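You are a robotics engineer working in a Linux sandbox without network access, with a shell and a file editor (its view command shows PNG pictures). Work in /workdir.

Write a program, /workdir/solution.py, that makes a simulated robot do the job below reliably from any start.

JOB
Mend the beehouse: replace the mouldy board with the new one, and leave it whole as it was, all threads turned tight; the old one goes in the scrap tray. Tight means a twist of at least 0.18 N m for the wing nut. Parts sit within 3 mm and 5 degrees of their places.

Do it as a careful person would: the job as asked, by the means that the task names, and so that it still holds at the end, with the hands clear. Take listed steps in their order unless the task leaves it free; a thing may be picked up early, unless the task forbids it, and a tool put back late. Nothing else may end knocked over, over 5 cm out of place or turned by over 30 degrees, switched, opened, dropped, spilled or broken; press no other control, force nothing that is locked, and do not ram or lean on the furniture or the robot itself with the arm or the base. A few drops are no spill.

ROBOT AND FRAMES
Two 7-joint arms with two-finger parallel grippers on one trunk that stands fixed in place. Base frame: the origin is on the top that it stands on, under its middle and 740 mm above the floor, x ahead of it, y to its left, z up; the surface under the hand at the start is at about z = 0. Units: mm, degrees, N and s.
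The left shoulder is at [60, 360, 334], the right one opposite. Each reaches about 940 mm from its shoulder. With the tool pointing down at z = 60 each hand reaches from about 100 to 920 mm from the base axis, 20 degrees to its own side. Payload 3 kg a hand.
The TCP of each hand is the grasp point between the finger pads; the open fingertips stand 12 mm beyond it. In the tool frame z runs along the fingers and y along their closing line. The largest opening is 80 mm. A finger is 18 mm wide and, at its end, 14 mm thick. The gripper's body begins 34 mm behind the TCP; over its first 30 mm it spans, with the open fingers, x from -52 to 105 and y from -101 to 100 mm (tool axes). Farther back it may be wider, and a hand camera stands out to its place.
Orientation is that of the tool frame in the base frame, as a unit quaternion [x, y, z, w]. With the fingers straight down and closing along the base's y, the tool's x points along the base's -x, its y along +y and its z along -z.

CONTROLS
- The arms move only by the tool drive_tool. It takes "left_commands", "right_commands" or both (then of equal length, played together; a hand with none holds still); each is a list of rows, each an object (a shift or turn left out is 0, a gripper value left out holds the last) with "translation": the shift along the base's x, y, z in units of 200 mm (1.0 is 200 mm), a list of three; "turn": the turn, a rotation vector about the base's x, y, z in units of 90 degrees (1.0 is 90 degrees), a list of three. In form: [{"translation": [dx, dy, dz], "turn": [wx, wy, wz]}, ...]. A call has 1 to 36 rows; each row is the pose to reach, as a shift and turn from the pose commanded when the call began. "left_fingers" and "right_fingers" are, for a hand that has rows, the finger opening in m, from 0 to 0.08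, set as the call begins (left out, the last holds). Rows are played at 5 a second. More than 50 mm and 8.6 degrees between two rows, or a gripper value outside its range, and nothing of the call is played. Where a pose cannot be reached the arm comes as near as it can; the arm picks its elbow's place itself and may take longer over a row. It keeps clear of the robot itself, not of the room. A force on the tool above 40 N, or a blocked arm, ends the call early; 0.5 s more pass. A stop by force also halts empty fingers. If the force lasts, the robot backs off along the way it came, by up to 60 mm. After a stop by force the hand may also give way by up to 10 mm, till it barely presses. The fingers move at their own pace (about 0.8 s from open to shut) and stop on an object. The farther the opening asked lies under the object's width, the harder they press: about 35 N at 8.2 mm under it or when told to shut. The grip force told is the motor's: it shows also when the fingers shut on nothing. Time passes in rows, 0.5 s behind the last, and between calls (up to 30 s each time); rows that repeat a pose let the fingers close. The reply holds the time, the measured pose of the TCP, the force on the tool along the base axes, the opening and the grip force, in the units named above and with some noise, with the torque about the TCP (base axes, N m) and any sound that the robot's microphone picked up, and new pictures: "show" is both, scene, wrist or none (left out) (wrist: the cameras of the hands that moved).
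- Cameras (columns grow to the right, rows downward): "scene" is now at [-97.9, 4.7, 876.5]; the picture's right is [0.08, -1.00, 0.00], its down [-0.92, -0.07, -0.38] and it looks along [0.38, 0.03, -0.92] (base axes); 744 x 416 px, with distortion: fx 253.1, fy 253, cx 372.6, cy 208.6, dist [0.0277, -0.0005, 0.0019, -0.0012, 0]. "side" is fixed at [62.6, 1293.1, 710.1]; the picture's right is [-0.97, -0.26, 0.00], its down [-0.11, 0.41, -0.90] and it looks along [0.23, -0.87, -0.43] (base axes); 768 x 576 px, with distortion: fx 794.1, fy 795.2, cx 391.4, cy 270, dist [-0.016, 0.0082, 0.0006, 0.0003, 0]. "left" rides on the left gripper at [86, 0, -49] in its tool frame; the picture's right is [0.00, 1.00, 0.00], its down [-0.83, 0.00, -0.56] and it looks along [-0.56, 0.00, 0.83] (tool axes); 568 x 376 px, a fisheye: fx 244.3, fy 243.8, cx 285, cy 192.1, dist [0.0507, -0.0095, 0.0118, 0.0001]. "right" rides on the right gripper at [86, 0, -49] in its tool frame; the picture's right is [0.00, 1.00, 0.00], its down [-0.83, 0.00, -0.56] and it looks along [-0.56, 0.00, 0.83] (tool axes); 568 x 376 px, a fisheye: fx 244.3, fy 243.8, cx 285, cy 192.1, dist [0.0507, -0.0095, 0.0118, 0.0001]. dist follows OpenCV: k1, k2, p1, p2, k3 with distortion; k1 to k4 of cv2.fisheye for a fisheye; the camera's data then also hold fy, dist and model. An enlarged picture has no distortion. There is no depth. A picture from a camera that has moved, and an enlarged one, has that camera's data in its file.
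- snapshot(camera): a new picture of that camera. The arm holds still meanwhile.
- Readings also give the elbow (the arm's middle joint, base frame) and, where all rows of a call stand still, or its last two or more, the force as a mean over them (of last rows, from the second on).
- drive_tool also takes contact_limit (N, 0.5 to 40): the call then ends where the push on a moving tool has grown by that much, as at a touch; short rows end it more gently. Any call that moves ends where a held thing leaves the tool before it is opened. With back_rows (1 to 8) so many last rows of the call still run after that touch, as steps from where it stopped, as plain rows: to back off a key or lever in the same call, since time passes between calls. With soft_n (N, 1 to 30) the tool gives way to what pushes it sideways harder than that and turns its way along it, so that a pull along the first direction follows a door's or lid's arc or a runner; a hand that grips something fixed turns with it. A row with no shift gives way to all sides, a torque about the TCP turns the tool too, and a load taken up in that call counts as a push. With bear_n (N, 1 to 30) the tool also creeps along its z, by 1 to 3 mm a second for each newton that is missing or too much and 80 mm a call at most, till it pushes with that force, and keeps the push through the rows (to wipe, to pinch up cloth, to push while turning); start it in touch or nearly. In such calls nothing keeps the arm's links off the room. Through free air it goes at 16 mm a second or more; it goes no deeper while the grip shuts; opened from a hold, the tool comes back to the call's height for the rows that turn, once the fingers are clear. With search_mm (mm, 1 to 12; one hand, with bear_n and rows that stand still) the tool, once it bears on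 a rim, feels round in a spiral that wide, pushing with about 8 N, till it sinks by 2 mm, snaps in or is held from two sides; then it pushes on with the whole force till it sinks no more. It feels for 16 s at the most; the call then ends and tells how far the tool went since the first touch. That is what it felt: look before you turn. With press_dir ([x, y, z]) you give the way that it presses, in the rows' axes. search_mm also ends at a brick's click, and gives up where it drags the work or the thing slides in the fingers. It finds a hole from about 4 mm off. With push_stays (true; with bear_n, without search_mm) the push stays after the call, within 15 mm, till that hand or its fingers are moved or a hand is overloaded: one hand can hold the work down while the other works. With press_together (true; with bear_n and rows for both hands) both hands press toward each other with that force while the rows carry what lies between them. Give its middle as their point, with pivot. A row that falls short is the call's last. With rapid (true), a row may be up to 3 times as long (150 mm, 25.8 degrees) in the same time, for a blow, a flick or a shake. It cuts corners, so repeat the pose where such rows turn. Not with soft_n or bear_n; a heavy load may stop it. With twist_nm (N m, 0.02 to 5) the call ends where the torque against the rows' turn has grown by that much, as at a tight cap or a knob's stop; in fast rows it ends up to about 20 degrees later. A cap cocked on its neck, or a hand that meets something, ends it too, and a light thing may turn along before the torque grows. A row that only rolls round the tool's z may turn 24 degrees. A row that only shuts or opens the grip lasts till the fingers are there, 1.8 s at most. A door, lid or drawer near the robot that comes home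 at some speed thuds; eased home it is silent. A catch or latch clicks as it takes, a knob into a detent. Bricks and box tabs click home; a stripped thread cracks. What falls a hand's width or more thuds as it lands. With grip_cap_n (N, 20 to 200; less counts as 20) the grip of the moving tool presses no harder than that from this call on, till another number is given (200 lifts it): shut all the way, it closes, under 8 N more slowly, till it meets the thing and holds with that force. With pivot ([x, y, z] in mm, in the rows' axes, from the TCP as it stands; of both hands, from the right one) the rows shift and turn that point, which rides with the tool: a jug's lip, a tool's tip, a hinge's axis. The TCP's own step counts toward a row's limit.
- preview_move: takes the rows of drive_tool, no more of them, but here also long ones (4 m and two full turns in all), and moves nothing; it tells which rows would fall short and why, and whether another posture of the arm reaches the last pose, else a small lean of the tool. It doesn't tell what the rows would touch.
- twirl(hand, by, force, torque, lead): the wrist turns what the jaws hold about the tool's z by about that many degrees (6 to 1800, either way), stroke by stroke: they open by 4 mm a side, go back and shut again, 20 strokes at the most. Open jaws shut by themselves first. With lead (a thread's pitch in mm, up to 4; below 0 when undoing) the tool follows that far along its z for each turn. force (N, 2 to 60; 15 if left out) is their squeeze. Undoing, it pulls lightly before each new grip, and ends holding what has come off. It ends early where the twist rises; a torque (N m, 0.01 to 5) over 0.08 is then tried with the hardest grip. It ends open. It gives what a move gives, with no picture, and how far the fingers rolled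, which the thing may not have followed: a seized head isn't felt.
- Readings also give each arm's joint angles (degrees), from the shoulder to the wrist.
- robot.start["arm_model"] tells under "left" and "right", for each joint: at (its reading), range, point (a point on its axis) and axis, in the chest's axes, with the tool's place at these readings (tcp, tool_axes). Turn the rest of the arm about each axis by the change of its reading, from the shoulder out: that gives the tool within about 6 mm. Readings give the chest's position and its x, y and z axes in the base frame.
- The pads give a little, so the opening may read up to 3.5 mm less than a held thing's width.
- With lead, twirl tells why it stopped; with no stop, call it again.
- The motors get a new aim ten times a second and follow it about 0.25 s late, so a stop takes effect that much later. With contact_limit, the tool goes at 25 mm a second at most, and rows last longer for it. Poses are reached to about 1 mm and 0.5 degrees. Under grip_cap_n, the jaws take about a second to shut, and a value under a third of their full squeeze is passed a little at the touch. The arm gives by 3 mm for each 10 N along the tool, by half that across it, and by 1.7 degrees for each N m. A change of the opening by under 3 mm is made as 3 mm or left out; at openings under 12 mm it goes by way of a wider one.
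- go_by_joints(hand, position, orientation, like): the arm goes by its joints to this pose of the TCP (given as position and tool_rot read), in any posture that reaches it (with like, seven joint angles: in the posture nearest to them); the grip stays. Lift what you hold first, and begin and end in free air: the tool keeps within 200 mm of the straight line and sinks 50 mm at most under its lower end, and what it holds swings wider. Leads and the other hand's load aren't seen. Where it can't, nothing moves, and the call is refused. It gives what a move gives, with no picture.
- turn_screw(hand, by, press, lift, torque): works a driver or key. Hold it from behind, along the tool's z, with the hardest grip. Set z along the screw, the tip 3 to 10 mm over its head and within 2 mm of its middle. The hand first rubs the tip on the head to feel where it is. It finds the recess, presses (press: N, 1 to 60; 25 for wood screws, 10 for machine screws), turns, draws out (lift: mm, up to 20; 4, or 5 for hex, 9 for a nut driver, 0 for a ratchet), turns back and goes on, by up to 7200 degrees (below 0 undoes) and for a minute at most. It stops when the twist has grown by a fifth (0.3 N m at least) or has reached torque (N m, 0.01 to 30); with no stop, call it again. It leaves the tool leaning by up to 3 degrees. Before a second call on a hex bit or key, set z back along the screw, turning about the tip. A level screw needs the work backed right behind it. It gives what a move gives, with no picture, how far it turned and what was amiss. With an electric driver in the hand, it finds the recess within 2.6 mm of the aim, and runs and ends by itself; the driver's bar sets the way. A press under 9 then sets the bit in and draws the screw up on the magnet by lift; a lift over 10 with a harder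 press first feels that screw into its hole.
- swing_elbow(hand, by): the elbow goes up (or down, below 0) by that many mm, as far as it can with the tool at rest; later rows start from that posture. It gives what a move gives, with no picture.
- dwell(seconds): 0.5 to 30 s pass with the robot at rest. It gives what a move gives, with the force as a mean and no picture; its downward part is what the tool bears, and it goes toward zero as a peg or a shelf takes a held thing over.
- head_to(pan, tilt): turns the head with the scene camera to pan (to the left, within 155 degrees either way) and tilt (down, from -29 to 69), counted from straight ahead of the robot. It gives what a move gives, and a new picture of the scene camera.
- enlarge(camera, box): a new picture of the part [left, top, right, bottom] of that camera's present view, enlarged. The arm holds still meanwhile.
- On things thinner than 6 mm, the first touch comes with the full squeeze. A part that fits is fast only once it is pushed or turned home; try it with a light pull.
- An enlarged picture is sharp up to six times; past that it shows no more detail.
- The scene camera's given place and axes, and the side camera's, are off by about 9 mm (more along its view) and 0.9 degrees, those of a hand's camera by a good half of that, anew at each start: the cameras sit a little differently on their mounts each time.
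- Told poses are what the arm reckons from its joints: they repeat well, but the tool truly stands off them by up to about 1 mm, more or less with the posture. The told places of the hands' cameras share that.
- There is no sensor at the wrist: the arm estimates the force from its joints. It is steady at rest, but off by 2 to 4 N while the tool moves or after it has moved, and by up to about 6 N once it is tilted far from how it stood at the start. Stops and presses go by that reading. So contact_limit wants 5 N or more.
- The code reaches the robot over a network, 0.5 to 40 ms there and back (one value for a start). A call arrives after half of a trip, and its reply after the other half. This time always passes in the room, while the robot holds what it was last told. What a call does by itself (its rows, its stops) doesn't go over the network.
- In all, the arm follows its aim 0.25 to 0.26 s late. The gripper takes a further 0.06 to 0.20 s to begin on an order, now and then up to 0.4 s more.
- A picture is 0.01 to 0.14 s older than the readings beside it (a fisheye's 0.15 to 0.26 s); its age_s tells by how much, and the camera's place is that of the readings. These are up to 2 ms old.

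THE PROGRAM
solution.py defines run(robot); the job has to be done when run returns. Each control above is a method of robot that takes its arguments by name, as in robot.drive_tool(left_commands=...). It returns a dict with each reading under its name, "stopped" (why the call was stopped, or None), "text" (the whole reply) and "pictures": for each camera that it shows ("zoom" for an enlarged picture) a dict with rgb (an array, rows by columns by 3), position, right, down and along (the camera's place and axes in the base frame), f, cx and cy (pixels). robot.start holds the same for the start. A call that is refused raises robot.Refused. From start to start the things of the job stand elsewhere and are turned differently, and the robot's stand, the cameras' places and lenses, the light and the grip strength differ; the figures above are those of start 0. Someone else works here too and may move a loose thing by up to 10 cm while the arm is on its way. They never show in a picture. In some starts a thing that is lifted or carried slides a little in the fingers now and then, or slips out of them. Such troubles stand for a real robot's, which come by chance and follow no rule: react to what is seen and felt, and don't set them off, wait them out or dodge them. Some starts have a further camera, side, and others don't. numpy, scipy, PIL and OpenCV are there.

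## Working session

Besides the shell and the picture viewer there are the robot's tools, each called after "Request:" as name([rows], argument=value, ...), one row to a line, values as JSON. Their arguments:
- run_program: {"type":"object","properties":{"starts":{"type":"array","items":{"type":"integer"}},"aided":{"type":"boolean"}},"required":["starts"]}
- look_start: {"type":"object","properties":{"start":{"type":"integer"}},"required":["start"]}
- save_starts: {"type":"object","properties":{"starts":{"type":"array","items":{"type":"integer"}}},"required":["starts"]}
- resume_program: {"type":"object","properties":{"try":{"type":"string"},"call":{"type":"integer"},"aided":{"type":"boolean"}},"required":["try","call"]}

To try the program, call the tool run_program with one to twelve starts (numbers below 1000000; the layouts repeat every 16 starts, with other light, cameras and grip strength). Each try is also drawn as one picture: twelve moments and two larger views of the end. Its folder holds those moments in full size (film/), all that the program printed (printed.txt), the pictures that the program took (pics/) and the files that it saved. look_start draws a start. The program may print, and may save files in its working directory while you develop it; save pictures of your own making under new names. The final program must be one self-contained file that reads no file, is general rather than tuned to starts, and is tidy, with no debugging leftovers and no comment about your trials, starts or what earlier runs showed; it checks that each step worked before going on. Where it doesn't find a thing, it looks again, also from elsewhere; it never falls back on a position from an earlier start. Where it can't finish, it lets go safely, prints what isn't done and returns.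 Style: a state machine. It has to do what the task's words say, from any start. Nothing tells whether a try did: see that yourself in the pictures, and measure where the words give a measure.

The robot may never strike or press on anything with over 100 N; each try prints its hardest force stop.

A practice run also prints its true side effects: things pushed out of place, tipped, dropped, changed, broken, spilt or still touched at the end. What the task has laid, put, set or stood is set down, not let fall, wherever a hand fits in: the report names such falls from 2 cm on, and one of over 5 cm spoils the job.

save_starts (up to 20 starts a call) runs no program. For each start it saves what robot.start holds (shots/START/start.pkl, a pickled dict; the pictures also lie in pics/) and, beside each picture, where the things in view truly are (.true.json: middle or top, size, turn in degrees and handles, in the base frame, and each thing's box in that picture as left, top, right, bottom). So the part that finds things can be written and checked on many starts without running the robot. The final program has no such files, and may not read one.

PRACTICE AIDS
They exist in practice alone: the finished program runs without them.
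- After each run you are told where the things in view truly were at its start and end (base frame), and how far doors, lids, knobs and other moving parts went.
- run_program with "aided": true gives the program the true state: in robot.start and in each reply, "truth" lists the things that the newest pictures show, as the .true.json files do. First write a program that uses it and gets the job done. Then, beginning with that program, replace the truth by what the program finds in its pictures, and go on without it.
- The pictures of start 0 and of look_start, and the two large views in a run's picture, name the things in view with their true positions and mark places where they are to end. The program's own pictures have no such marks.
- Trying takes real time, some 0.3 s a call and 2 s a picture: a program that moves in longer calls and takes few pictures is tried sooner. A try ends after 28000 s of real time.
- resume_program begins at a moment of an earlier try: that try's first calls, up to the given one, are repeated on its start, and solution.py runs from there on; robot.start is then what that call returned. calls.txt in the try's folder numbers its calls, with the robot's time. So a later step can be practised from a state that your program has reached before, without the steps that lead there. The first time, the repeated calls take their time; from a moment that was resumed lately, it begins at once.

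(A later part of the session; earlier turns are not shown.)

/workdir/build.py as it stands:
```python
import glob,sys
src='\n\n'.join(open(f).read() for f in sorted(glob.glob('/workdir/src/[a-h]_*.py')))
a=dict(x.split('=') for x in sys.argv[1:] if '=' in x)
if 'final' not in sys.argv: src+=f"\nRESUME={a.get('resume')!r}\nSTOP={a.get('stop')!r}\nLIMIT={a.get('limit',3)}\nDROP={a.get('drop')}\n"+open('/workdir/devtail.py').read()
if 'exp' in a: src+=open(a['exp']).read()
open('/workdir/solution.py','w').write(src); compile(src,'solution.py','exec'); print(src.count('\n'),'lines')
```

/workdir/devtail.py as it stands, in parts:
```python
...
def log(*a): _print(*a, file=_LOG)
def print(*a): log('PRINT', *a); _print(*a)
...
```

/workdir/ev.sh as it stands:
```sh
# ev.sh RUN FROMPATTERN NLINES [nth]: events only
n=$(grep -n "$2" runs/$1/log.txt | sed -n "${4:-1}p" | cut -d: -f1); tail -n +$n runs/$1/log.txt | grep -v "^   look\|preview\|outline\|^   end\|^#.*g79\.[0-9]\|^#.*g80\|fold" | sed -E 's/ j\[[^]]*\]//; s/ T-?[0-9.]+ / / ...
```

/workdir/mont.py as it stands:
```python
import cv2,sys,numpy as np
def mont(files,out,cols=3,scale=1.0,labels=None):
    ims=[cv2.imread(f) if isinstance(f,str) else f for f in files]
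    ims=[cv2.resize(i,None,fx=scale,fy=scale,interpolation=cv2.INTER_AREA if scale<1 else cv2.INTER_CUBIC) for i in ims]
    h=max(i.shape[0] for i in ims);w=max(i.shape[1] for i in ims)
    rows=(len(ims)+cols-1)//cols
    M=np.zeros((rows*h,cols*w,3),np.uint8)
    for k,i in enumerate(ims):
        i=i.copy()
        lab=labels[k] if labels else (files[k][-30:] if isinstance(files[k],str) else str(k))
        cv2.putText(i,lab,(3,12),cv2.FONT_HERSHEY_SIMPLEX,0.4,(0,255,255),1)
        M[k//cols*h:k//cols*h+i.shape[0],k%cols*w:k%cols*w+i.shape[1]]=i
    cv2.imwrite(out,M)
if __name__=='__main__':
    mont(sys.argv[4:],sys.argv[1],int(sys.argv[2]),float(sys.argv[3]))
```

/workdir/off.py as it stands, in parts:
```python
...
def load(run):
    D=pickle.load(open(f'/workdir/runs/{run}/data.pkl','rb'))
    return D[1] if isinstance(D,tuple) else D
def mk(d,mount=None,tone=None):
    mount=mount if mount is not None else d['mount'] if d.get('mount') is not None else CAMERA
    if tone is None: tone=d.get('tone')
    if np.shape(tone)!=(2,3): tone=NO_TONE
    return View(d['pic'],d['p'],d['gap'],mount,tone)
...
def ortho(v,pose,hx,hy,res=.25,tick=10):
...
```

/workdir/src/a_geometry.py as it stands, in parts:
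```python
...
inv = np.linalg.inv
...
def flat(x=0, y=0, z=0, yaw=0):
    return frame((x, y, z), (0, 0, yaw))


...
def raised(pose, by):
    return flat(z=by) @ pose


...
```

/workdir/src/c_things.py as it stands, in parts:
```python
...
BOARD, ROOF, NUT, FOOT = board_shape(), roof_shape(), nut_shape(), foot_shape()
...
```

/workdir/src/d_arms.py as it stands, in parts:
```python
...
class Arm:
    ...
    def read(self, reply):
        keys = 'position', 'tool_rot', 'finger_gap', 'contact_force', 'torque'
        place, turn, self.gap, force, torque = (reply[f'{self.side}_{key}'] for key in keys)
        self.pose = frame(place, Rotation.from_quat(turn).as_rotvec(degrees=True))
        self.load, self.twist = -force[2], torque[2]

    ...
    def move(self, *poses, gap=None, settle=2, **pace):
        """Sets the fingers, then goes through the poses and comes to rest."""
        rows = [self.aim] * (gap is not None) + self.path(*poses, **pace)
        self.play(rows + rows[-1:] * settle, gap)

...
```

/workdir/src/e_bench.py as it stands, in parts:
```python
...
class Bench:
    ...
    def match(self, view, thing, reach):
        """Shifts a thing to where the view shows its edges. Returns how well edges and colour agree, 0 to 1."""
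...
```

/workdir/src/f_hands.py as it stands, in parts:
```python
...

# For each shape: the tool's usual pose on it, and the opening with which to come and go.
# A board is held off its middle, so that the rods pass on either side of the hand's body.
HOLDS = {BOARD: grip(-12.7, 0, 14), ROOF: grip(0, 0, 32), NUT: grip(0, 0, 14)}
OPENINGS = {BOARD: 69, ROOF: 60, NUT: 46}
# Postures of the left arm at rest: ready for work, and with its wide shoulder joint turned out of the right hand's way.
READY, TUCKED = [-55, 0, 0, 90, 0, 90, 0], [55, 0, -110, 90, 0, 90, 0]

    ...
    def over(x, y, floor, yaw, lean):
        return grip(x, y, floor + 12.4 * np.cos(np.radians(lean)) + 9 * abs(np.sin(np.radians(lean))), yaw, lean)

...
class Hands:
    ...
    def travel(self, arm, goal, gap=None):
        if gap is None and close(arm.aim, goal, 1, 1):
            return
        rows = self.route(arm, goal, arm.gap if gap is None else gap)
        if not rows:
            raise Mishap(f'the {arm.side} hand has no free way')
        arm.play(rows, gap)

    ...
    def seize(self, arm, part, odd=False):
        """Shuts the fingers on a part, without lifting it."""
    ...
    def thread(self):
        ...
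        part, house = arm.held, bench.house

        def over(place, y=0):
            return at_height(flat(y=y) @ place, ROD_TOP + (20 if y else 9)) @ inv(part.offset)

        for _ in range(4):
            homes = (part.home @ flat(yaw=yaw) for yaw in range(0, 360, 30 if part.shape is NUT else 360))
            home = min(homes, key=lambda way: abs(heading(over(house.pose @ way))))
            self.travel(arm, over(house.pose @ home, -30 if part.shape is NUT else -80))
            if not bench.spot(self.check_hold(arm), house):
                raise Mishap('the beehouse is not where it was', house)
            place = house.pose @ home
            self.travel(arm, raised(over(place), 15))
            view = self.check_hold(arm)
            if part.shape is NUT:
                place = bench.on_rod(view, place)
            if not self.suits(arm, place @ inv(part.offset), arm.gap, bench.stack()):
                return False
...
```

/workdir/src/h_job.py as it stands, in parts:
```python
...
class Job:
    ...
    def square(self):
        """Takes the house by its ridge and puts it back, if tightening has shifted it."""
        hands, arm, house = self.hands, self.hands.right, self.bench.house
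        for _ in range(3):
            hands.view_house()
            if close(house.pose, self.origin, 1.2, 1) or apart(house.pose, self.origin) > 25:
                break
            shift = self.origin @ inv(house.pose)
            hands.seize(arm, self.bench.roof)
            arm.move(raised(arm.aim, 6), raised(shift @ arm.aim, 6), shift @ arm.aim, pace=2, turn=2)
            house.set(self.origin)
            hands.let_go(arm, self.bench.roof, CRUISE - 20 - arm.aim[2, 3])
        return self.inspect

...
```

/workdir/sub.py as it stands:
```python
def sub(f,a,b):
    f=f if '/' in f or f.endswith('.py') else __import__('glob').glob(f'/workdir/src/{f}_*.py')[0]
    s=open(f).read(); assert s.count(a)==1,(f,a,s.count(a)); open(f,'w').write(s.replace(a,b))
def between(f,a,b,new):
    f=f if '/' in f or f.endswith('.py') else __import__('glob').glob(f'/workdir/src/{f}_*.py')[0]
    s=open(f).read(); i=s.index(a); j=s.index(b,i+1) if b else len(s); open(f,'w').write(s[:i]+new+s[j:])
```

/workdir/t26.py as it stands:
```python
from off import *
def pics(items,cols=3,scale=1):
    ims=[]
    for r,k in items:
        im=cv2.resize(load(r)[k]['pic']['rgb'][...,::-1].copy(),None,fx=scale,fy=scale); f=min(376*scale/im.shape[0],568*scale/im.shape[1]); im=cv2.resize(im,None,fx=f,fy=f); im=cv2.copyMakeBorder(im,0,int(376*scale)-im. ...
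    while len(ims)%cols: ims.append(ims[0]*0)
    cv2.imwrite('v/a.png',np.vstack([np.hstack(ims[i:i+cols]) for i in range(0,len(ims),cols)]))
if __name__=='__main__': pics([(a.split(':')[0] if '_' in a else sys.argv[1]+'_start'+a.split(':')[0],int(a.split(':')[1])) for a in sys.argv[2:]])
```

View /workdir/runs/037_start75/film.png

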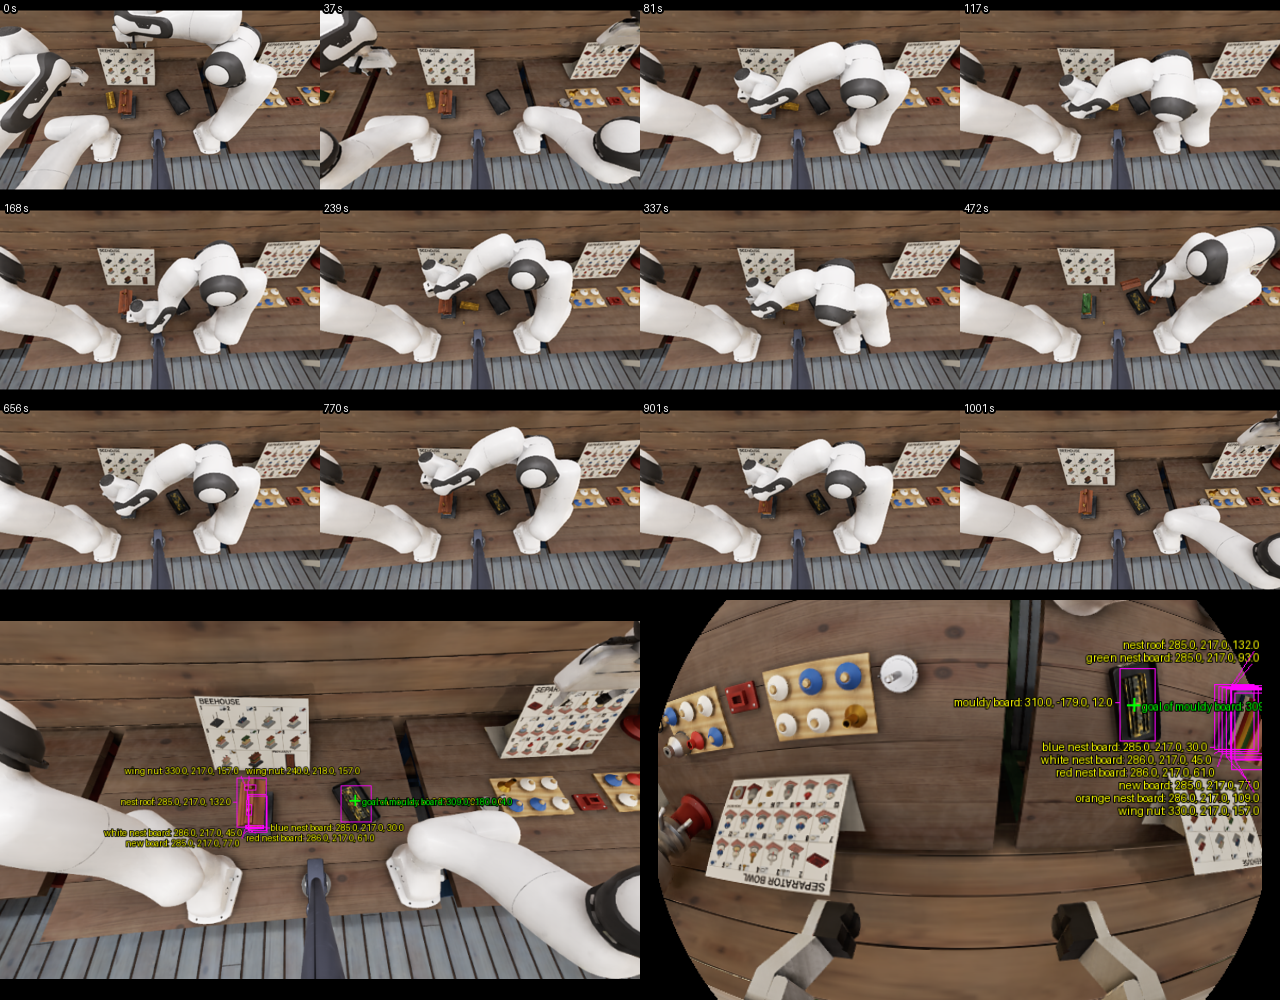

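```bash
cd /workdir && python - <<'EOF'
import json,glob
for s in sorted(glob.glob('shots/*'),key=lambda p:int(p.split('/')[-1]))[:16]:
    for f in glob.glob(s+'/**/*scene*.true.json',recursive=True):
        T=json.load(open(f)); T=T if isinstance(T,list) else T.get('things',T)
        print(s,[(t['name'],t.get('size')) for t in T if 'tray' in t['name']])
EOF
for s in 68 69 70 71 72 73 74 75 76 77 78 79; do echo -n "$s: "; ./ev.sh 037_start$s "== scrap" 200 | grep -A12 "set_down" | grep -m1 lower | tr '\n' ' '; ./ev.sh 037_start$s "== square" 100 | grep -A1 view_house | grep track | sed 's/.*\[/[/' | tr '\n' ' '; echo -n " origin "; grep "track beehouse" runs/037_start$s/log.txt | sed -n 2p | sed 's/.*\[/[/'; done; python t26.py 037 71:57 71:58 68:37 68:38 68:39 68:40; grep -n "look" runs/037_start68/log.txt | sed -n 34,44p
```

```text
shots/0 [('scrap tray', [110.0, 200.0])]
shots/1 [('scrap tray', [110.0, 200.0])]
shots/2 [('scrap tray', [110.0, 200.0])]
shots/3 [('scrap tray', [110.0, 200.0]), ('scrap tray', [120.0, 210.0, 28.0])]
shots/4 [('scrap tray', [110.0, 200.0])]
shots/5 [('scrap tray', [110.0, 200.0])]
shots/6 [('scrap tray', [110.0, 200.0])]
shots/7 [('scrap tray', [110.0, 200.0])]
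shots/8 [('scrap tray', [110.0, 200.0])]
shots/9 [('scrap tray', [110.0, 200.0]), ('scrap tray', [120.0, 210.0, 28.0])]
shots/10 [('scrap tray', [110.0, 200.0]), ('scrap tray', [120.0, 210.0, 28.0])]
shots/11 [('scrap tray', [110.0, 200.0])]
shots/12 [('scrap tray', [110.0, 200.0])]
shots/13 [('scrap tray', [110.0, 200.0]), ('scrap tray', [120.0, 210.0, 28.0])]
shots/14 [('scrap tray', [110.0, 200.0])]
shots/15 [('scrap tray', [110.0, 200.0]), ('scrap tray', [120.0, 210.0, 28.0])]
68:  lower 4.3 [286.0 119.5 0.0 -5.2]  [284.5 119.4 0.0 0.7]   origin [284.6 119.5 0.0 0.4] 
69:  lower 0.3 [286.3 170.3 0.0 -5.3]  [282.6 168.3 0.0 -0.2]  [285.1 169.7 0.0 -0.1]   origin [284.2 169.6 0.0 0.1] 
70:  lower 0.3 [284.6 117.1 0.0 -3.4]  [286.7 120.4 0.0 -0.2]  [284.8 120.4 0.0 -0.3]   origin [285.3 119.9 0.0 -0.1] 
71:  lower 0.9 [286.0 169.4 0.0 -7.3]  [285.0 168.5 0.0 -0.3]   origin [285.1 168.7 0.0 -0.2] 
72:  lower 3.1 [236.6 169.5 0.0 -2.7]  [234.4 169.3 0.0 -0.1]   origin [233.8 170.1 0.0 0.0] 
73:  lower 0.8 [236.2 70.8 0.0 -6.1]  [235.3 68.1 0.0 -0.5]  [234.4 67.5 0.0 -0.4]   origin [235.1 69.3 0.0 0.0] 
74:  lower 0.6 [285.2 117.5 0.0 -6.1]  [283.4 119.4 0.0 0.4]   origin [283.8 119.7 0.0 0.1] 
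75:  lower 0.9 [286.1 216.4 0.0 -2.7]  [286.2 218.3 0.0 -0.0]  [285.4 217.7 0.0 0.0]   origin [285.0 219.5 0.0 0.1] 
76:  lower 0.4 [286.4 217.2 0.0 -4.2]  [285.3 219.3 0.0 -0.5]   origin [285.1 219.5 0.0 -0.2] 
77:  lower 0.7 [237.7 119.9 0.0 -5.7]  [233.6 118.4 0.0 -0.2]  [235.0 119.1 0.0 -0.2]   origin [234.9 119.6 0.0 -0.0] 
78:  lower 1.2 [287.8 217.9 0.0 -2.8]  [285.8 219.2 0.0 -0.2]   origin [285.9 219.5 0.0 -0.2] 
79:  lower 0.8 [284.7 116.3 0.0 -5.3]  [286.0 119.6 0.0 -0.4]  [284.4 119.3 0.0 -0.4]   origin [284.8 119.7 0.0 -0.0] 
251:   look 33 #178
257:   look 34 #181
263:   look 35 #184
275:   look 36 #193
282:   look 37 #196
288:   look 38 #201
293:   look 39 #204
299:   look 40 #207
308:   look 41 #211
314:   look 42 #214
321:   look 43 #218
```

View /workdir/v/a.png

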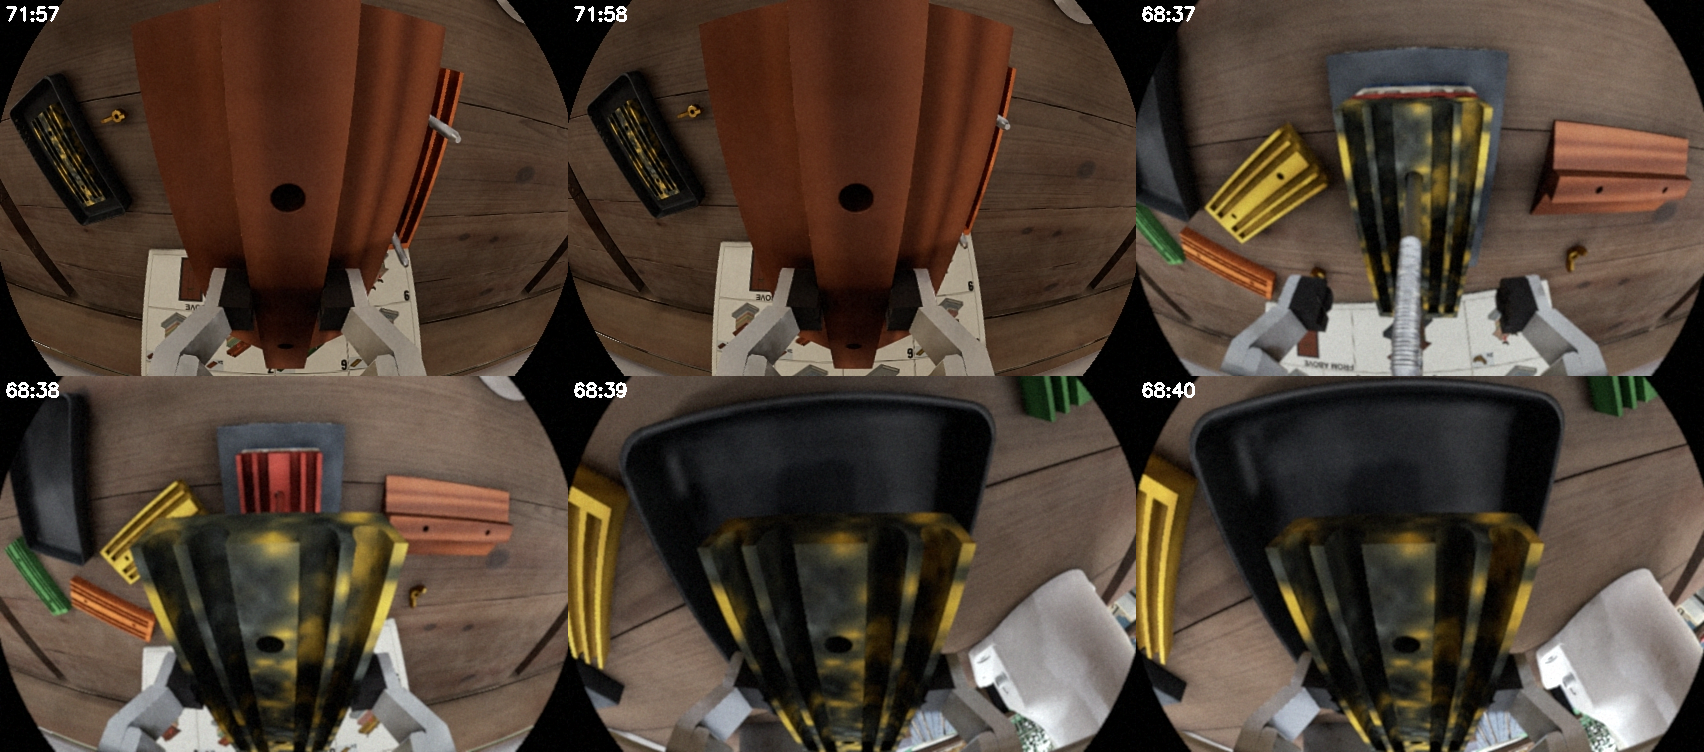

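```bash
cd /workdir && cat > e.py <<'EOF'
from sub import *
sub('f','''            self.travel(arm, over(house.pose @ home, -30 if part.shape is NUT else -80))
''','''            self.travel(arm, over(house.pose @ home, -ASIDE[part.shape]))
''')
sub('f','''# For each shape: the tool's usual pose on it, and the opening with which to come and go.
''','''# For each shape: the tool's usual pose on it, the opening with which to come and go,
# and how far beside the rods it is held for the camera to see past it.
''')
sub('f','''OPENINGS = {BOARD: 69, ROOF: 60, NUT: 46}
''','''OPENINGS = {BOARD: 69, ROOF: 60, NUT: 46}
ASIDE = {BOARD: 80, ROOF: 105, NUT: 30}
''')
sub('h','''            shift = self.origin @ inv(house.pose)
            hands.seize(arm, self.bench.roof)
            arm.move(raised(arm.aim, 6), raised(shift @ arm.aim, 6), shift @ arm.aim, pace=2, turn=2)
''','''            hands.seize(arm, self.bench.roof)
            goal = self.origin @ inv(house.pose) @ arm.aim
            arm.move(raised(arm.aim, 11), raised(goal, 11), pace=2, turn=2)
            arm.move(goal, pace=1.5)
''')
EOF
python e.py && python build.py limit=10 drop=3,.25,.2
```

```text
2043 lines
```

Request:
run_program(starts=[56,57,65,80,81,82,83,84,85,86], aided=true)

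```text
start 56: the program ran to its end; ended at 1117 s after 746 calls; force stops 0; side effects: none; picture: runs/038_start56/film.png
truly, at the start (base frame, mm): blue nest board middle [235.0, 170.0, 30.0], turned -90.0 degrees; white nest board middle [235.0, 170.0, 46.0], turned -90.0 degrees; red nest board middle [235.0, 170.0, 62.0], turned -90.0 degrees; new board middle [409.0, 387.0, 8.0], turned 143.0 degrees; green nest board middle [235.0, 170.0, 94.0], turned -90.0 degrees; orange nest board middle [235.0, 170.0, 110.0], turned -90.0 degrees; nest roof middle [235.0, 170.0, 133.0], turned -90.0 degrees; wing nut middle [190.0, 170.0, 158.0], turned -90.0 degrees; wing nut middle [280.0, 170.0, 158.0], turned -90.0 degrees; mouldy board middle [235.0, 170.0, 78.0], turned -90.0 degrees; scrap tray top [229.0, -183.0, 4.0], turned -113.0 degrees; leaflet middle [555.0, 70.0, 133.0], turned -84.0 degrees
truly, at the end (base frame, mm): blue nest board middle [235.0, 170.0, 30.0], turned -90.0 degrees; white nest board middle [235.0, 170.0, 45.0], turned -90.0 degrees; red nest board middle [235.0, 170.0, 61.0], turned -90.0 degrees; new board middle [234.0, 170.0, 77.0], turned -90.0 degrees; green nest board middle [234.0, 170.0, 93.0], turned -90.0 degrees; orange nest board middle [235.0, 170.0, 109.0], turned -90.0 degrees; nest roof middle [234.0, 170.0, 132.0], turned -90.0 degrees; wing nut middle [190.0, 170.0, 157.0], turned 19.0 degrees; wing nut middle [280.0, 169.0, 157.0], turned -76.0 degrees; mouldy board middle [227.0, -181.0, 12.0], turned 67.0 degrees; scrap tray top [230.0, -181.0, 4.0], turned -113.0 degrees
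DROP near wing nut [399.0 45.8 213.8 -172.0]
Mishap: dropped on purpose
DROP far wing nut [357.2 64.4 213.3 110.1]
Mishap: dropped on purpose
Mishap: the new board does not go on the rods as it is held
Mishap: the board 5 does not go on the rods as it is held
The near wing nut bears 0.61 N m.
The far wing nut bears 0.59 N m.
Done.

start 57: the program ran to its end; ended at 1132 s after 787 calls; force stops 0; side effects: none; picture: runs/038_start57/film.png
truly, at the start (base frame, mm): blue nest board middle [235.0, 70.0, 30.0], turned -90.0 degrees; white nest board middle [235.0, 70.0, 46.0], turned -90.0 degrees; red nest board middle [235.0, 70.0, 62.0], turned -90.0 degrees; new board middle [104.0, 195.0, 8.0], turned 92.0 degrees; green nest board middle [235.0, 70.0, 94.0], turned -90.0 degrees; orange nest board middle [235.0, 70.0, 110.0], turned -90.0 degrees; nest roof middle [235.0, 70.0, 133.0], turned -90.0 degrees; wing nut middle [190.0, 70.0, 158.0], turned -90.0 degrees; wing nut middle [280.0, 70.0, 158.0], turned -90.0 degrees; mouldy board middle [235.0, 70.0, 78.0], turned -90.0 degrees; scrap tray top [383.0, -301.0, 4.0], turned -52.0 degrees; leaflet middle [528.0, 94.0, 133.0], turned -74.0 degrees; scrap tray middle [383.0, -301.0, 14.0], turned -52.0 degrees
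truly, at the end (base frame, mm): blue nest board middle [233.0, 70.0, 30.0], turned -90.0 degrees; white nest board middle [233.0, 70.0, 45.0], turned -90.0 degrees; red nest board middle [233.0, 70.0, 61.0], turned -90.0 degrees; new board middle [233.0, 69.0, 77.0], turned -90.0 degrees; green nest board middle [233.0, 70.0, 93.0], turned -89.0 degrees; orange nest board middle [233.0, 69.0, 109.0], turned -90.0 degrees; nest roof middle [234.0, 70.0, 132.0], turned -90.0 degrees; wing nut middle [188.0, 70.0, 157.0], turned -154.0 degrees; wing nut middle [278.0, 70.0, 157.0], turned -71.0 degrees; mouldy board middle [385.0, -299.0, 12.0], turned -52.0 degrees; scrap tray top [383.0, -301.0, 4.0], turned -52.0 degrees
DROP near wing nut [472.9 -140.4 222.8 104.7]
Mishap: dropped on purpose
DROP far wing nut [600.6 -172.5 303.9 38.2]
Mishap: dropped on purpose
DROP board 6 [234.9 69.8 167.9 -0.1]
Mishap: dropped on purpose
The near wing nut bears 0.69 N m.
The far wing nut bears 0.53 N m.
Done.

start 65: the program ran to its end; ended at 1122 s after 753 calls; force stops 0; side effects: none; picture: runs/038_start65/film.png
truly, at the start (base frame, mm): blue nest board middle [235.0, 170.0, 30.0], turned -90.0 degrees; white nest board middle [235.0, 170.0, 46.0], turned -90.0 degrees; red nest board middle [235.0, 170.0, 62.0], turned -90.0 degrees; new board middle [359.0, 345.0, 8.0], turned 76.0 degrees; green nest board middle [235.0, 170.0, 94.0], turned -90.0 degrees; orange nest board middle [235.0, 170.0, 110.0], turned -90.0 degrees; nest roof middle [235.0, 170.0, 133.0], turned -90.0 degrees; wing nut middle [190.0, 170.0, 158.0], turned -90.0 degrees; wing nut middle [280.0, 170.0, 158.0], turned -90.0 degrees; mouldy board middle [235.0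, 170.0, 78.0], turned -90.0 degrees; scrap tray top [295.0, -125.0, 4.0], turned -122.0 degrees; leaflet middle [583.0, 154.0, 133.0], turned -90.0 degrees
truly, at the end (base frame, mm): blue nest board middle [232.0, 170.0, 30.0], turned -90.0 degrees; white nest board middle [232.0, 170.0, 45.0], turned -90.0 degrees; red nest board middle [232.0, 171.0, 61.0], turned -90.0 degrees; new board middle [233.0, 170.0, 77.0], turned -90.0 degrees; green nest board middle [233.0, 170.0, 93.0], turned -90.0 degrees; orange nest board middle [233.0, 170.0, 109.0], turned -90.0 degrees; nest roof middle [233.0, 170.0, 132.0], turned -90.0 degrees; wing nut middle [187.0, 170.0, 157.0], turned 26.0 degrees; wing nut middle [277.0, 170.0, 157.0], turned -72.0 degrees; mouldy board middle [296.0, -127.0, 12.0], turned 57.0 degrees; scrap tray top [295.0, -125.0, 4.0], turned -122.0 degrees
DROP board 4 [290.8 32.7 232.8 66.6]
Mishap: dropped on purpose
DROP new board [352.7 334.6 214.8 158.1]
Mishap: dropped on purpose
DROP near wing nut [243.9 71.7 215.9 -132.5]
Mishap: dropped on purpose
The near wing nut bears 0.68 N m.
The far wing nut bears 0.56 N m.
Done.

start 80: the program ran to its end; ended at 1126 s after 707 calls; force stops 0; side effects: none; picture: runs/038_start80/film.png
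truly, at the start (base frame, mm): blue nest board middle [285.0, 170.0, 30.0], turned -90.0 degrees; white nest board middle [285.0, 170.0, 46.0], turned -90.0 degrees; red nest board middle [285.0, 170.0, 62.0], turned -90.0 degrees; new board middle [267.0, 373.0, 8.0], turned -178.0 degrees; green nest board middle [285.0, 170.0, 94.0], turned -90.0 degrees; orange nest board middle [285.0, 170.0, 110.0], turned -90.0 degrees; nest roof middle [285.0, 170.0, 133.0], turned -90.0 degrees; wing nut middle [240.0, 170.0, 158.0], turned -90.0 degrees; wing nut middle [330.0, 170.0, 158.0], turned -90.0 degrees; mouldy board middle [285.0, 170.0, 78.0], turned -90.0 degrees; scrap tray top [208.0, -84.0, 4.0], turned -75.0 degrees; leaflet middle [600.0, 98.0, 133.0], turned -88.0 degrees
truly, at the end (base frame, mm): blue nest board middle [286.0, 169.0, 30.0], turned -90.0 degrees; white nest board middle [286.0, 169.0, 45.0], turned -90.0 degrees; red nest board middle [286.0, 169.0, 61.0], turned -90.0 degrees; new board middle [285.0, 169.0, 77.0], turned -91.0 degrees; green nest board middle [285.0, 169.0, 93.0], turned -90.0 degrees; orange nest board middle [285.0, 169.0, 109.0], turned -91.0 degrees; nest roof middle [285.0, 169.0, 132.0], turned -90.0 degrees; wing nut middle [241.0, 170.0, 157.0], turned 20.0 degrees; wing nut middle [331.0, 169.0, 157.0], turned -55.0 degrees; mouldy board middle [206.0, -84.0, 12.0], turned 106.0 degrees; scrap tray top [208.0, -84.0, 4.0], turned -75.0 degrees
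DROP near wing nut [339.2 27.0 226.1 156.5]
Mishap: dropped on purpose
Mishap: the left hand was stopped in row 10 (left hand): the held thing left the tool; the commanded pose is now the measured one
The near wing nut bears 0.70 N m.
The far wing nut bears 0.32 N m.
Done.

start 81: the program ran to its end; ended at 691 s after 398 calls; force stops 0; side effects: none; picture: runs/038_start81/film.png
truly, at the start (base frame, mm): blue nest board middle [235.0, 170.0, 30.0], turned -90.0 degrees; white nest board middle [235.0, 170.0, 46.0], turned -90.0 degrees; red nest board middle [235.0, 170.0, 62.0], turned -90.0 degrees; new board middle [359.0, 345.0, 8.0], turned 76.0 degrees; green nest board middle [235.0, 170.0, 94.0], turned -90.0 degrees; orange nest board middle [235.0, 170.0, 110.0], turned -90.0 degrees; nest roof middle [235.0, 170.0, 133.0], turned -90.0 degrees; wing nut middle [190.0, 170.0, 158.0], turned -90.0 degrees; wing nut middle [280.0, 170.0, 158.0], turned -90.0 degrees; mouldy board middle [235.0, 170.0, 78.0], turned -90.0 degrees; scrap tray top [295.0, -125.0, 4.0], turned -122.0 degrees; leaflet middle [583.0, 154.0, 133.0], turned -90.0 degrees; scrap tray middle [295.0, -125.0, 14.0], turned -122.0 degrees
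truly, at the end (base frame, mm): blue nest board middle [235.0, 169.0, 30.0], turned -90.0 degrees; white nest board middle [235.0, 169.0, 46.0], turned -90.0 degrees; red nest board middle [235.0, 169.0, 62.0], turned -90.0 degrees; new board middle [393.0, 240.0, 16.0], turned 179.0 degrees; green nest board middle [466.0, -200.0, 8.0], turned -30.0 degrees; orange nest board middle [361.0, -335.0, 8.0], turned -120.0 degrees; nest roof middle [375.0, 40.0, 15.0], turned -30.0 degrees; wing nut middle [421.0, 223.0, 13.0], turned -167.0 degrees; wing nut middle [570.0, -202.0, 10.0], turned -15.0 degrees; mouldy board middle [292.0, -123.0, 12.0], turned 58.0 degrees; scrap tray top [295.0, -125.0, 4.0], turned -122.0 degrees
Mishap: the right hand was stopped in row 14 (right hand): the held thing left the tool; the commanded pose is now the measured one
DROP new board [297.4 234.4 215.9 86.9]
Mishap: dropped on purpose
Mishap: no hand can get at the new board
Mishap: no hand can get at the new board
Mishap: no hand can get at the new board
Mishap: no hand can get at the new board
Mishap: no hand can get at the new board
Mishap: no hand can get at the new board
Mishap: no hand can get at the new board
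Mishap: no hand can get at the new board
Mishap: no hand can get at the new board
Mishap: no hand can get at the new board
Not done: the roof is not in its place; the board 6 is not in its place; the board 5 is not in its place; the new board is not in its place; the near wing nut is not known to be tight; the far wing nut is not known to be tight

start 82: the program ran to its end; ended at 960 s after 645 calls; force stops 0; side effects: none; picture: runs/038_start82/film.png
truly, at the start (base frame, mm): blue nest board middle [285.0, 120.0, 30.0], turned -90.0 degrees; white nest board middle [285.0, 120.0, 46.0], turned -90.0 degrees; red nest board middle [285.0, 120.0, 62.0], turned -90.0 degrees; new board middle [319.0, 343.0, 8.0], turned -78.0 degrees; green nest board middle [285.0, 120.0, 94.0], turned -90.0 degrees; orange nest board middle [285.0, 120.0, 110.0], turned -90.0 degrees; nest roof middle [285.0, 120.0, 133.0], turned -90.0 degrees; wing nut middle [240.0, 120.0, 158.0], turned -90.0 degrees; wing nut middle [330.0, 120.0, 158.0], turned -90.0 degrees; mouldy board middle [285.0, 120.0, 78.0], turned -90.0 degrees; scrap tray top [204.0, -145.0, 4.0], turned -94.0 degrees; leaflet middle [577.0, 0.0, 133.0], turned -88.0 degrees
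truly, at the end (base frame, mm): blue nest board middle [284.0, 120.0, 30.0], turned -90.0 degrees; white nest board middle [284.0, 120.0, 45.0], turned -90.0 degrees; red nest board middle [284.0, 120.0, 61.0], turned -90.0 degrees; new board middle [284.0, 120.0, 77.0], turned -90.0 degrees; green nest board middle [284.0, 120.0, 93.0], turned -90.0 degrees; orange nest board middle [285.0, 120.0, 109.0], turned -90.0 degrees; nest roof middle [284.0, 120.0, 132.0], turned -90.0 degrees; wing nut middle [239.0, 121.0, 157.0], turned 18.0 degrees; wing nut middle [329.0, 120.0, 157.0], turned -46.0 degrees; mouldy board middle [203.0, -144.0, 12.0], turned 86.0 degrees; scrap tray top [204.0, -145.0, 4.0], turned -94.0 degrees
DROP near wing nut [269.0 -34.7 171.7 -89.7]
Mishap: dropped on purpose
DROP far wing nut [435.1 295.0 45.2 -30.0]
Mishap: dropped on purpose
The near wing nut bears 0.66 N m.
The far wing nut bears 0.25 N m.
Done.

start 83: the program ran to its end; ended at 1007 s after 680 calls; force stops 0; side effects: none; picture: runs/038_start83/film.png
truly, at the start (base frame, mm): blue nest board middle [285.0, 120.0, 30.0], turned -90.0 degrees; white nest board middle [285.0, 120.0, 46.0], turned -90.0 degrees; red nest board middle [285.0, 120.0, 62.0], turned -90.0 degrees; new board middle [279.0, 360.0, 8.0], turned 136.0 degrees; green nest board middle [285.0, 120.0, 94.0], turned -90.0 degrees; orange nest board middle [285.0, 120.0, 110.0], turned -90.0 degrees; nest roof middle [285.0, 120.0, 133.0], turned -90.0 degrees; wing nut middle [240.0, 120.0, 158.0], turned -90.0 degrees; wing nut middle [330.0, 120.0, 158.0], turned -90.0 degrees; mouldy board middle [285.0, 120.0, 78.0], turned -90.0 degrees; scrap tray top [278.0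, -190.0, 4.0], turned -58.0 degrees; leaflet middle [604.0, 224.0, 133.0], turned -91.0 degrees; slate foot middle [285.0, 120.0, 81.0], turned -90.0 degrees
truly, at the end (base frame, mm): blue nest board middle [284.0, 119.0, 30.0], turned -90.0 degrees; white nest board middle [284.0, 118.0, 45.0], turned -90.0 degrees; red nest board middle [284.0, 118.0, 61.0], turned -90.0 degrees; new board middle [285.0, 118.0, 77.0], turned -90.0 degrees; green nest board middle [284.0, 118.0, 93.0], turned -90.0 degrees; orange nest board middle [285.0, 118.0, 109.0], turned -91.0 degrees; nest roof middle [285.0, 119.0, 132.0], turned -90.0 degrees; wing nut middle [239.0, 119.0, 157.0], turned 24.0 degrees; wing nut middle [329.0, 119.0, 157.0], turned -65.0 degrees; mouldy board middle [279.0, -190.0, 12.0], turned -58.0 degrees; scrap tray top [278.0, -190.0, 4.0], turned -58.0 degrees
DROP new board [295.1 139.4 218.7 62.5]
Mishap: dropped on purpose
Mishap: the right hand was stopped in row 13 (right hand): the arm was blocked (arm near the robot's body); the commanded pose is now the measured one
The near wing nut bears 0.60 N m.
The far wing nut bears 0.58 N m.
Done.

start 84: the program ran to its end; ended at 900 s after 527 calls; force stops 1, the hardest at 40 N; side effects: none; picture: runs/038_start84/film.png
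truly, at the start (base frame, mm): blue nest board middle [285.0, 120.0, 30.0], turned -90.0 degrees; white nest board middle [285.0, 120.0, 46.0], turned -90.0 degrees; red nest board middle [285.0, 120.0, 62.0], turned -90.0 degrees; new board middle [218.0, 496.0, 8.0], turned -48.0 degrees; green nest board middle [285.0, 120.0, 94.0], turned -90.0 degrees; orange nest board middle [285.0, 120.0, 110.0], turned -90.0 degrees; nest roof middle [285.0, 120.0, 133.0], turned -90.0 degrees; wing nut middle [240.0, 120.0, 158.0], turned -90.0 degrees; wing nut middle [330.0, 120.0, 158.0], turned -90.0 degrees; mouldy board middle [285.0, 120.0, 78.0], turned -90.0 degrees; scrap tray top [211.0, -167.0, 4.0], turned -107.0 degrees; leaflet middle [572.0, 89.0, 133.0], turned -79.0 degrees; slate foot middle [285.0, 120.0, 81.0], turned -90.0 degrees
truly, at the end (base frame, mm): blue nest board middle [285.0, 119.0, 30.0], turned -90.0 degrees; white nest board middle [285.0, 119.0, 46.0], turned -90.0 degrees; red nest board middle [285.0, 119.0, 62.0], turned -90.0 degrees; new board middle [286.0, 119.0, 78.0], turned -90.0 degrees; green nest board middle [286.0, 119.0, 94.0], turned -90.0 degrees; orange nest board middle [286.0, 119.0, 110.0], turned -90.0 degrees; nest roof middle [285.0, 119.0, 133.0], turned -89.0 degrees; wing nut middle [317.0, 266.0, 10.0], turned -169.0 degrees; wing nut middle [442.0, 12.0, 10.0], turned 64.0 degrees; mouldy board middle [213.0, -163.0, 12.0], turned 73.0 degrees; scrap tray top [213.0, -161.0, 4.0], turned -107.0 degrees
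DROP board 5 [407.9 -73.8 232.8 60.1]
Mishap: dropped on purpose
Mishap: the board 5 has slipped
Mishap: the right hand was stopped in row 15 (right hand): the force on the tool passed its limit at 40 N (the readings are from after the stop); the commanded pose is now the measured one
DROP board 5 [286.2 39.0 216.8 -0.4]
Mishap: dropped on purpose
Mishap: no hand can get at the board 5
Mishap: no hand can get at the board 5
Mishap: no hand can get at the board 5
Mishap: no hand can get at the board 5
Mishap: no hand can get at the board 5
Mishap: no hand can get at the board 5
Mishap: no hand can get at the board 5
Mishap: no hand can get at the board 5
Mishap: the right hand cannot get at the near wing nut
Not done: the near wing nut is not known to be tight; the far wing nut is not known to be tight

start 85: the program ran to its end; ended at 929 s after 436 calls; force stops 0; side effects: none; picture: runs/038_start85/film.png
truly, at the start (base frame, mm): blue nest board middle [285.0, 170.0, 30.0], turned -90.0 degrees; white nest board middle [285.0, 170.0, 46.0], turned -90.0 degrees; red nest board middle [285.0, 170.0, 62.0], turned -90.0 degrees; new board middle [354.0, 325.0, 8.0], turned 56.0 degrees; green nest board middle [285.0, 170.0, 94.0], turned -90.0 degrees; orange nest board middle [285.0, 170.0, 110.0], turned -90.0 degrees; nest roof middle [285.0, 170.0, 133.0], turned -90.0 degrees; wing nut middle [240.0, 170.0, 158.0], turned -90.0 degrees; wing nut middle [330.0, 170.0, 158.0], turned -90.0 degrees; mouldy board middle [285.0, 170.0, 78.0], turned -90.0 degrees; scrap tray top [257.0, -72.0, 4.0], turned -75.0 degrees; leaflet middle [570.0, 48.0, 133.0], turned -84.0 degrees; slate foot middle [285.0, 170.0, 81.0], turned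 -90.0 degrees
truly, at the end (base frame, mm): blue nest board middle [285.0, 169.0, 30.0], turned -90.0 degrees; white nest board middle [285.0, 169.0, 46.0], turned -90.0 degrees; red nest board middle [285.0, 169.0, 62.0], turned -90.0 degrees; new board middle [285.0, 169.0, 110.0], turned -89.0 degrees; green nest board middle [285.0, 169.0, 94.0], turned -90.0 degrees; orange nest board middle [258.0, -72.0, 12.0], turned -74.0 degrees; nest roof middle [285.0, 168.0, 133.0], turned -89.0 degrees; wing nut middle [310.0, 86.0, 10.0], turned -57.0 degrees; wing nut middle [600.0, -290.0, 10.0], turned 165.0 degrees; mouldy board middle [285.0, 169.0, 78.0], turned -90.0 degrees; scrap tray top [257.0, -72.0, 4.0], turned -75.0 degrees
DROP new board [419.0 -118.5 309.3 79.7]
Mishap: dropped on purpose
DROP near wing nut [310.4 86.2 303.7 -58.4]
Mishap: dropped on purpose
Mishap: the far wing nut is not where it was
DROP far wing nut [395.2 52.1 212.9 25.3]
Mishap: dropped on purpose
Mishap: no hand can get at the near wing nut
Mishap: no hand can get at the near wing nut
Mishap: no hand can get at the near wing nut
Mishap: no hand can get at the near wing nut
Mishap: no hand can get at the near wing nut
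Mishap: no hand can get at the near wing nut
Mishap: no hand can get at the near wing nut
Mishap: no hand can get at the near wing nut
Mishap: no hand can get at the near wing nut
Mishap: no hand can get at the near wing nut
Not done: the near wing nut is not known to be tight; the far wing nut is not known to be tight

start 86: the program ran to its end; ended at 1159 s after 739 calls; force stops 0; side effects: none; picture: runs/038_start86/film.png
truly, at the start (base frame, mm): blue nest board middle [285.0, 120.0, 30.0], turned -90.0 degrees; white nest board middle [285.0, 120.0, 46.0], turned -90.0 degrees; red nest board middle [285.0, 120.0, 62.0], turned -90.0 degrees; new board middle [298.0, 359.0, 8.0], turned 52.0 degrees; green nest board middle [285.0, 120.0, 94.0], turned -90.0 degrees; orange nest board middle [285.0, 120.0, 110.0], turned -90.0 degrees; nest roof middle [285.0, 120.0, 133.0], turned -90.0 degrees; wing nut middle [240.0, 120.0, 158.0], turned -90.0 degrees; wing nut middle [330.0, 120.0, 158.0], turned -90.0 degrees; mouldy board middle [285.0, 120.0, 78.0], turned -90.0 degrees; scrap tray top [329.0, -289.0, 4.0], turned -81.0 degrees; leaflet middle [504.0, 89.0, 133.0], turned -89.0 degrees
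truly, at the end (base frame, mm): blue nest board middle [285.0, 119.0, 30.0], turned -90.0 degrees; white nest board middle [284.0, 119.0, 45.0], turned -90.0 degrees; red nest board middle [284.0, 118.0, 61.0], turned -90.0 degrees; new board middle [285.0, 119.0, 77.0], turned -89.0 degrees; green nest board middle [285.0, 120.0, 93.0], turned -90.0 degrees; orange nest board middle [286.0, 120.0, 109.0], turned -90.0 degrees; nest roof middle [285.0, 119.0, 132.0], turned -90.0 degrees; wing nut middle [240.0, 118.0, 157.0], turned 31.0 degrees; wing nut middle [330.0, 119.0, 157.0], turned -68.0 degrees; mouldy board middle [330.0, -286.0, 12.0], turned -81.0 degrees; scrap tray top [329.0, -289.0, 4.0], turned -81.0 degrees
DROP new board [305.0 188.0 216.6 63.3]
Mishap: dropped on purpose
Mishap: the board 5 does not go on the rods as it is held
The near wing nut bears 0.68 N m.
The far wing nut bears 0.48 N m.
Done.
```

```bash
cd /workdir; grep -n -B4 "examine" runs/038_start85/log.txt | cut -c1-140; grep -h examine runs/03[5-8]_*/log.txt | awk '{print $2,$3,$4}' | sort | uniq -c
```

```text
305-> view_house
306-#231 397.0 r n20 [271.8 113.0 210.1] 0 F[-1 1 1] T0.11 g80.1 j[16 7 50 132 -8 43 71]  
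307-   look 49 #232
308-   track beehouse True 0.82 [284.6 167.9 0.0 0.0] err[-0.4 -1.1 -70.0 0.0] tilt0
309:   examine board 6 True [[0.01, -0.65, 0.0], [0.24, -0.54, 0.0]]
--
337-#248 421.0 r n8 [271.5 112.2 209.4] -0 F[-1 1 -0] T0.13 g80.1 j[14 8 52 132 -9 43 72]  
338-   look 54 #249
339-   track beehouse True 0.74 [284.2 168.0 0.0 0.0] err[-0.8 -1.0 -70.0 0.0] tilt0
340-   end 2.31
341:   examine board 5 False [[-0.97, -0.55, 0.0]]
     32 board 3 False
     39 board 4 True
     40 board 5 False
     39 board 6 False
      1 board 6 True
```

```bash
cd /workdir && cat > t60.py <<'EOF'
from off import *
import re,glob,sys
rows=[]
for run in sorted(glob.glob('runs/02[4-9]_*'))+sorted(glob.glob('runs/03[5-8]_*')):
    run=run[5:]
    try: L=open(f'runs/{run}/log.txt').read().split('\n')
    except Exception as e: continue
    if not any('examine' in l for l in L): continue
    D=load(run); k=None
    for l in L:
        m=re.match(r'   look (\d+)',l)
        if m: k=int(m[1])
        m=re.match(r'   examine (board \d)',l)
        if m and k+1<len(D):
            d=D[k]; W=dict(D[k+1]['world'])
            if np.shape(d.get('tone'))!=(2,3): continue
            rows.append((run,k,m[1],d,W[m[1]]))
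pickle.dump(rows,open('exam.pkl','wb')); print(len(rows))
EOF
python t60.py; cat > t61.py <<'EOF'
from off import *
rows=pickle.load(open('exam.pkl','rb'))
ims=[]
for run,k,n,d,pose in rows:
    if run in('038_start85','037_start69','038_start80','038_start83') :
        v=mk(d); im=ortho(v,pose@flat(z=16),80,34,.3,1000); cv2.putText(im,f'{run[9:]} {n}',(5,16),0,.5,(255,255,255),1); ims.append(im)
while len(ims)%3: ims.append(ims[0]*0)
cv2.imwrite('v/a.png',np.vstack([np.hstack(ims[i:i+3]) for i in range(0,len(ims),3)]))
EOF
python t61.py
```

```text
236
```

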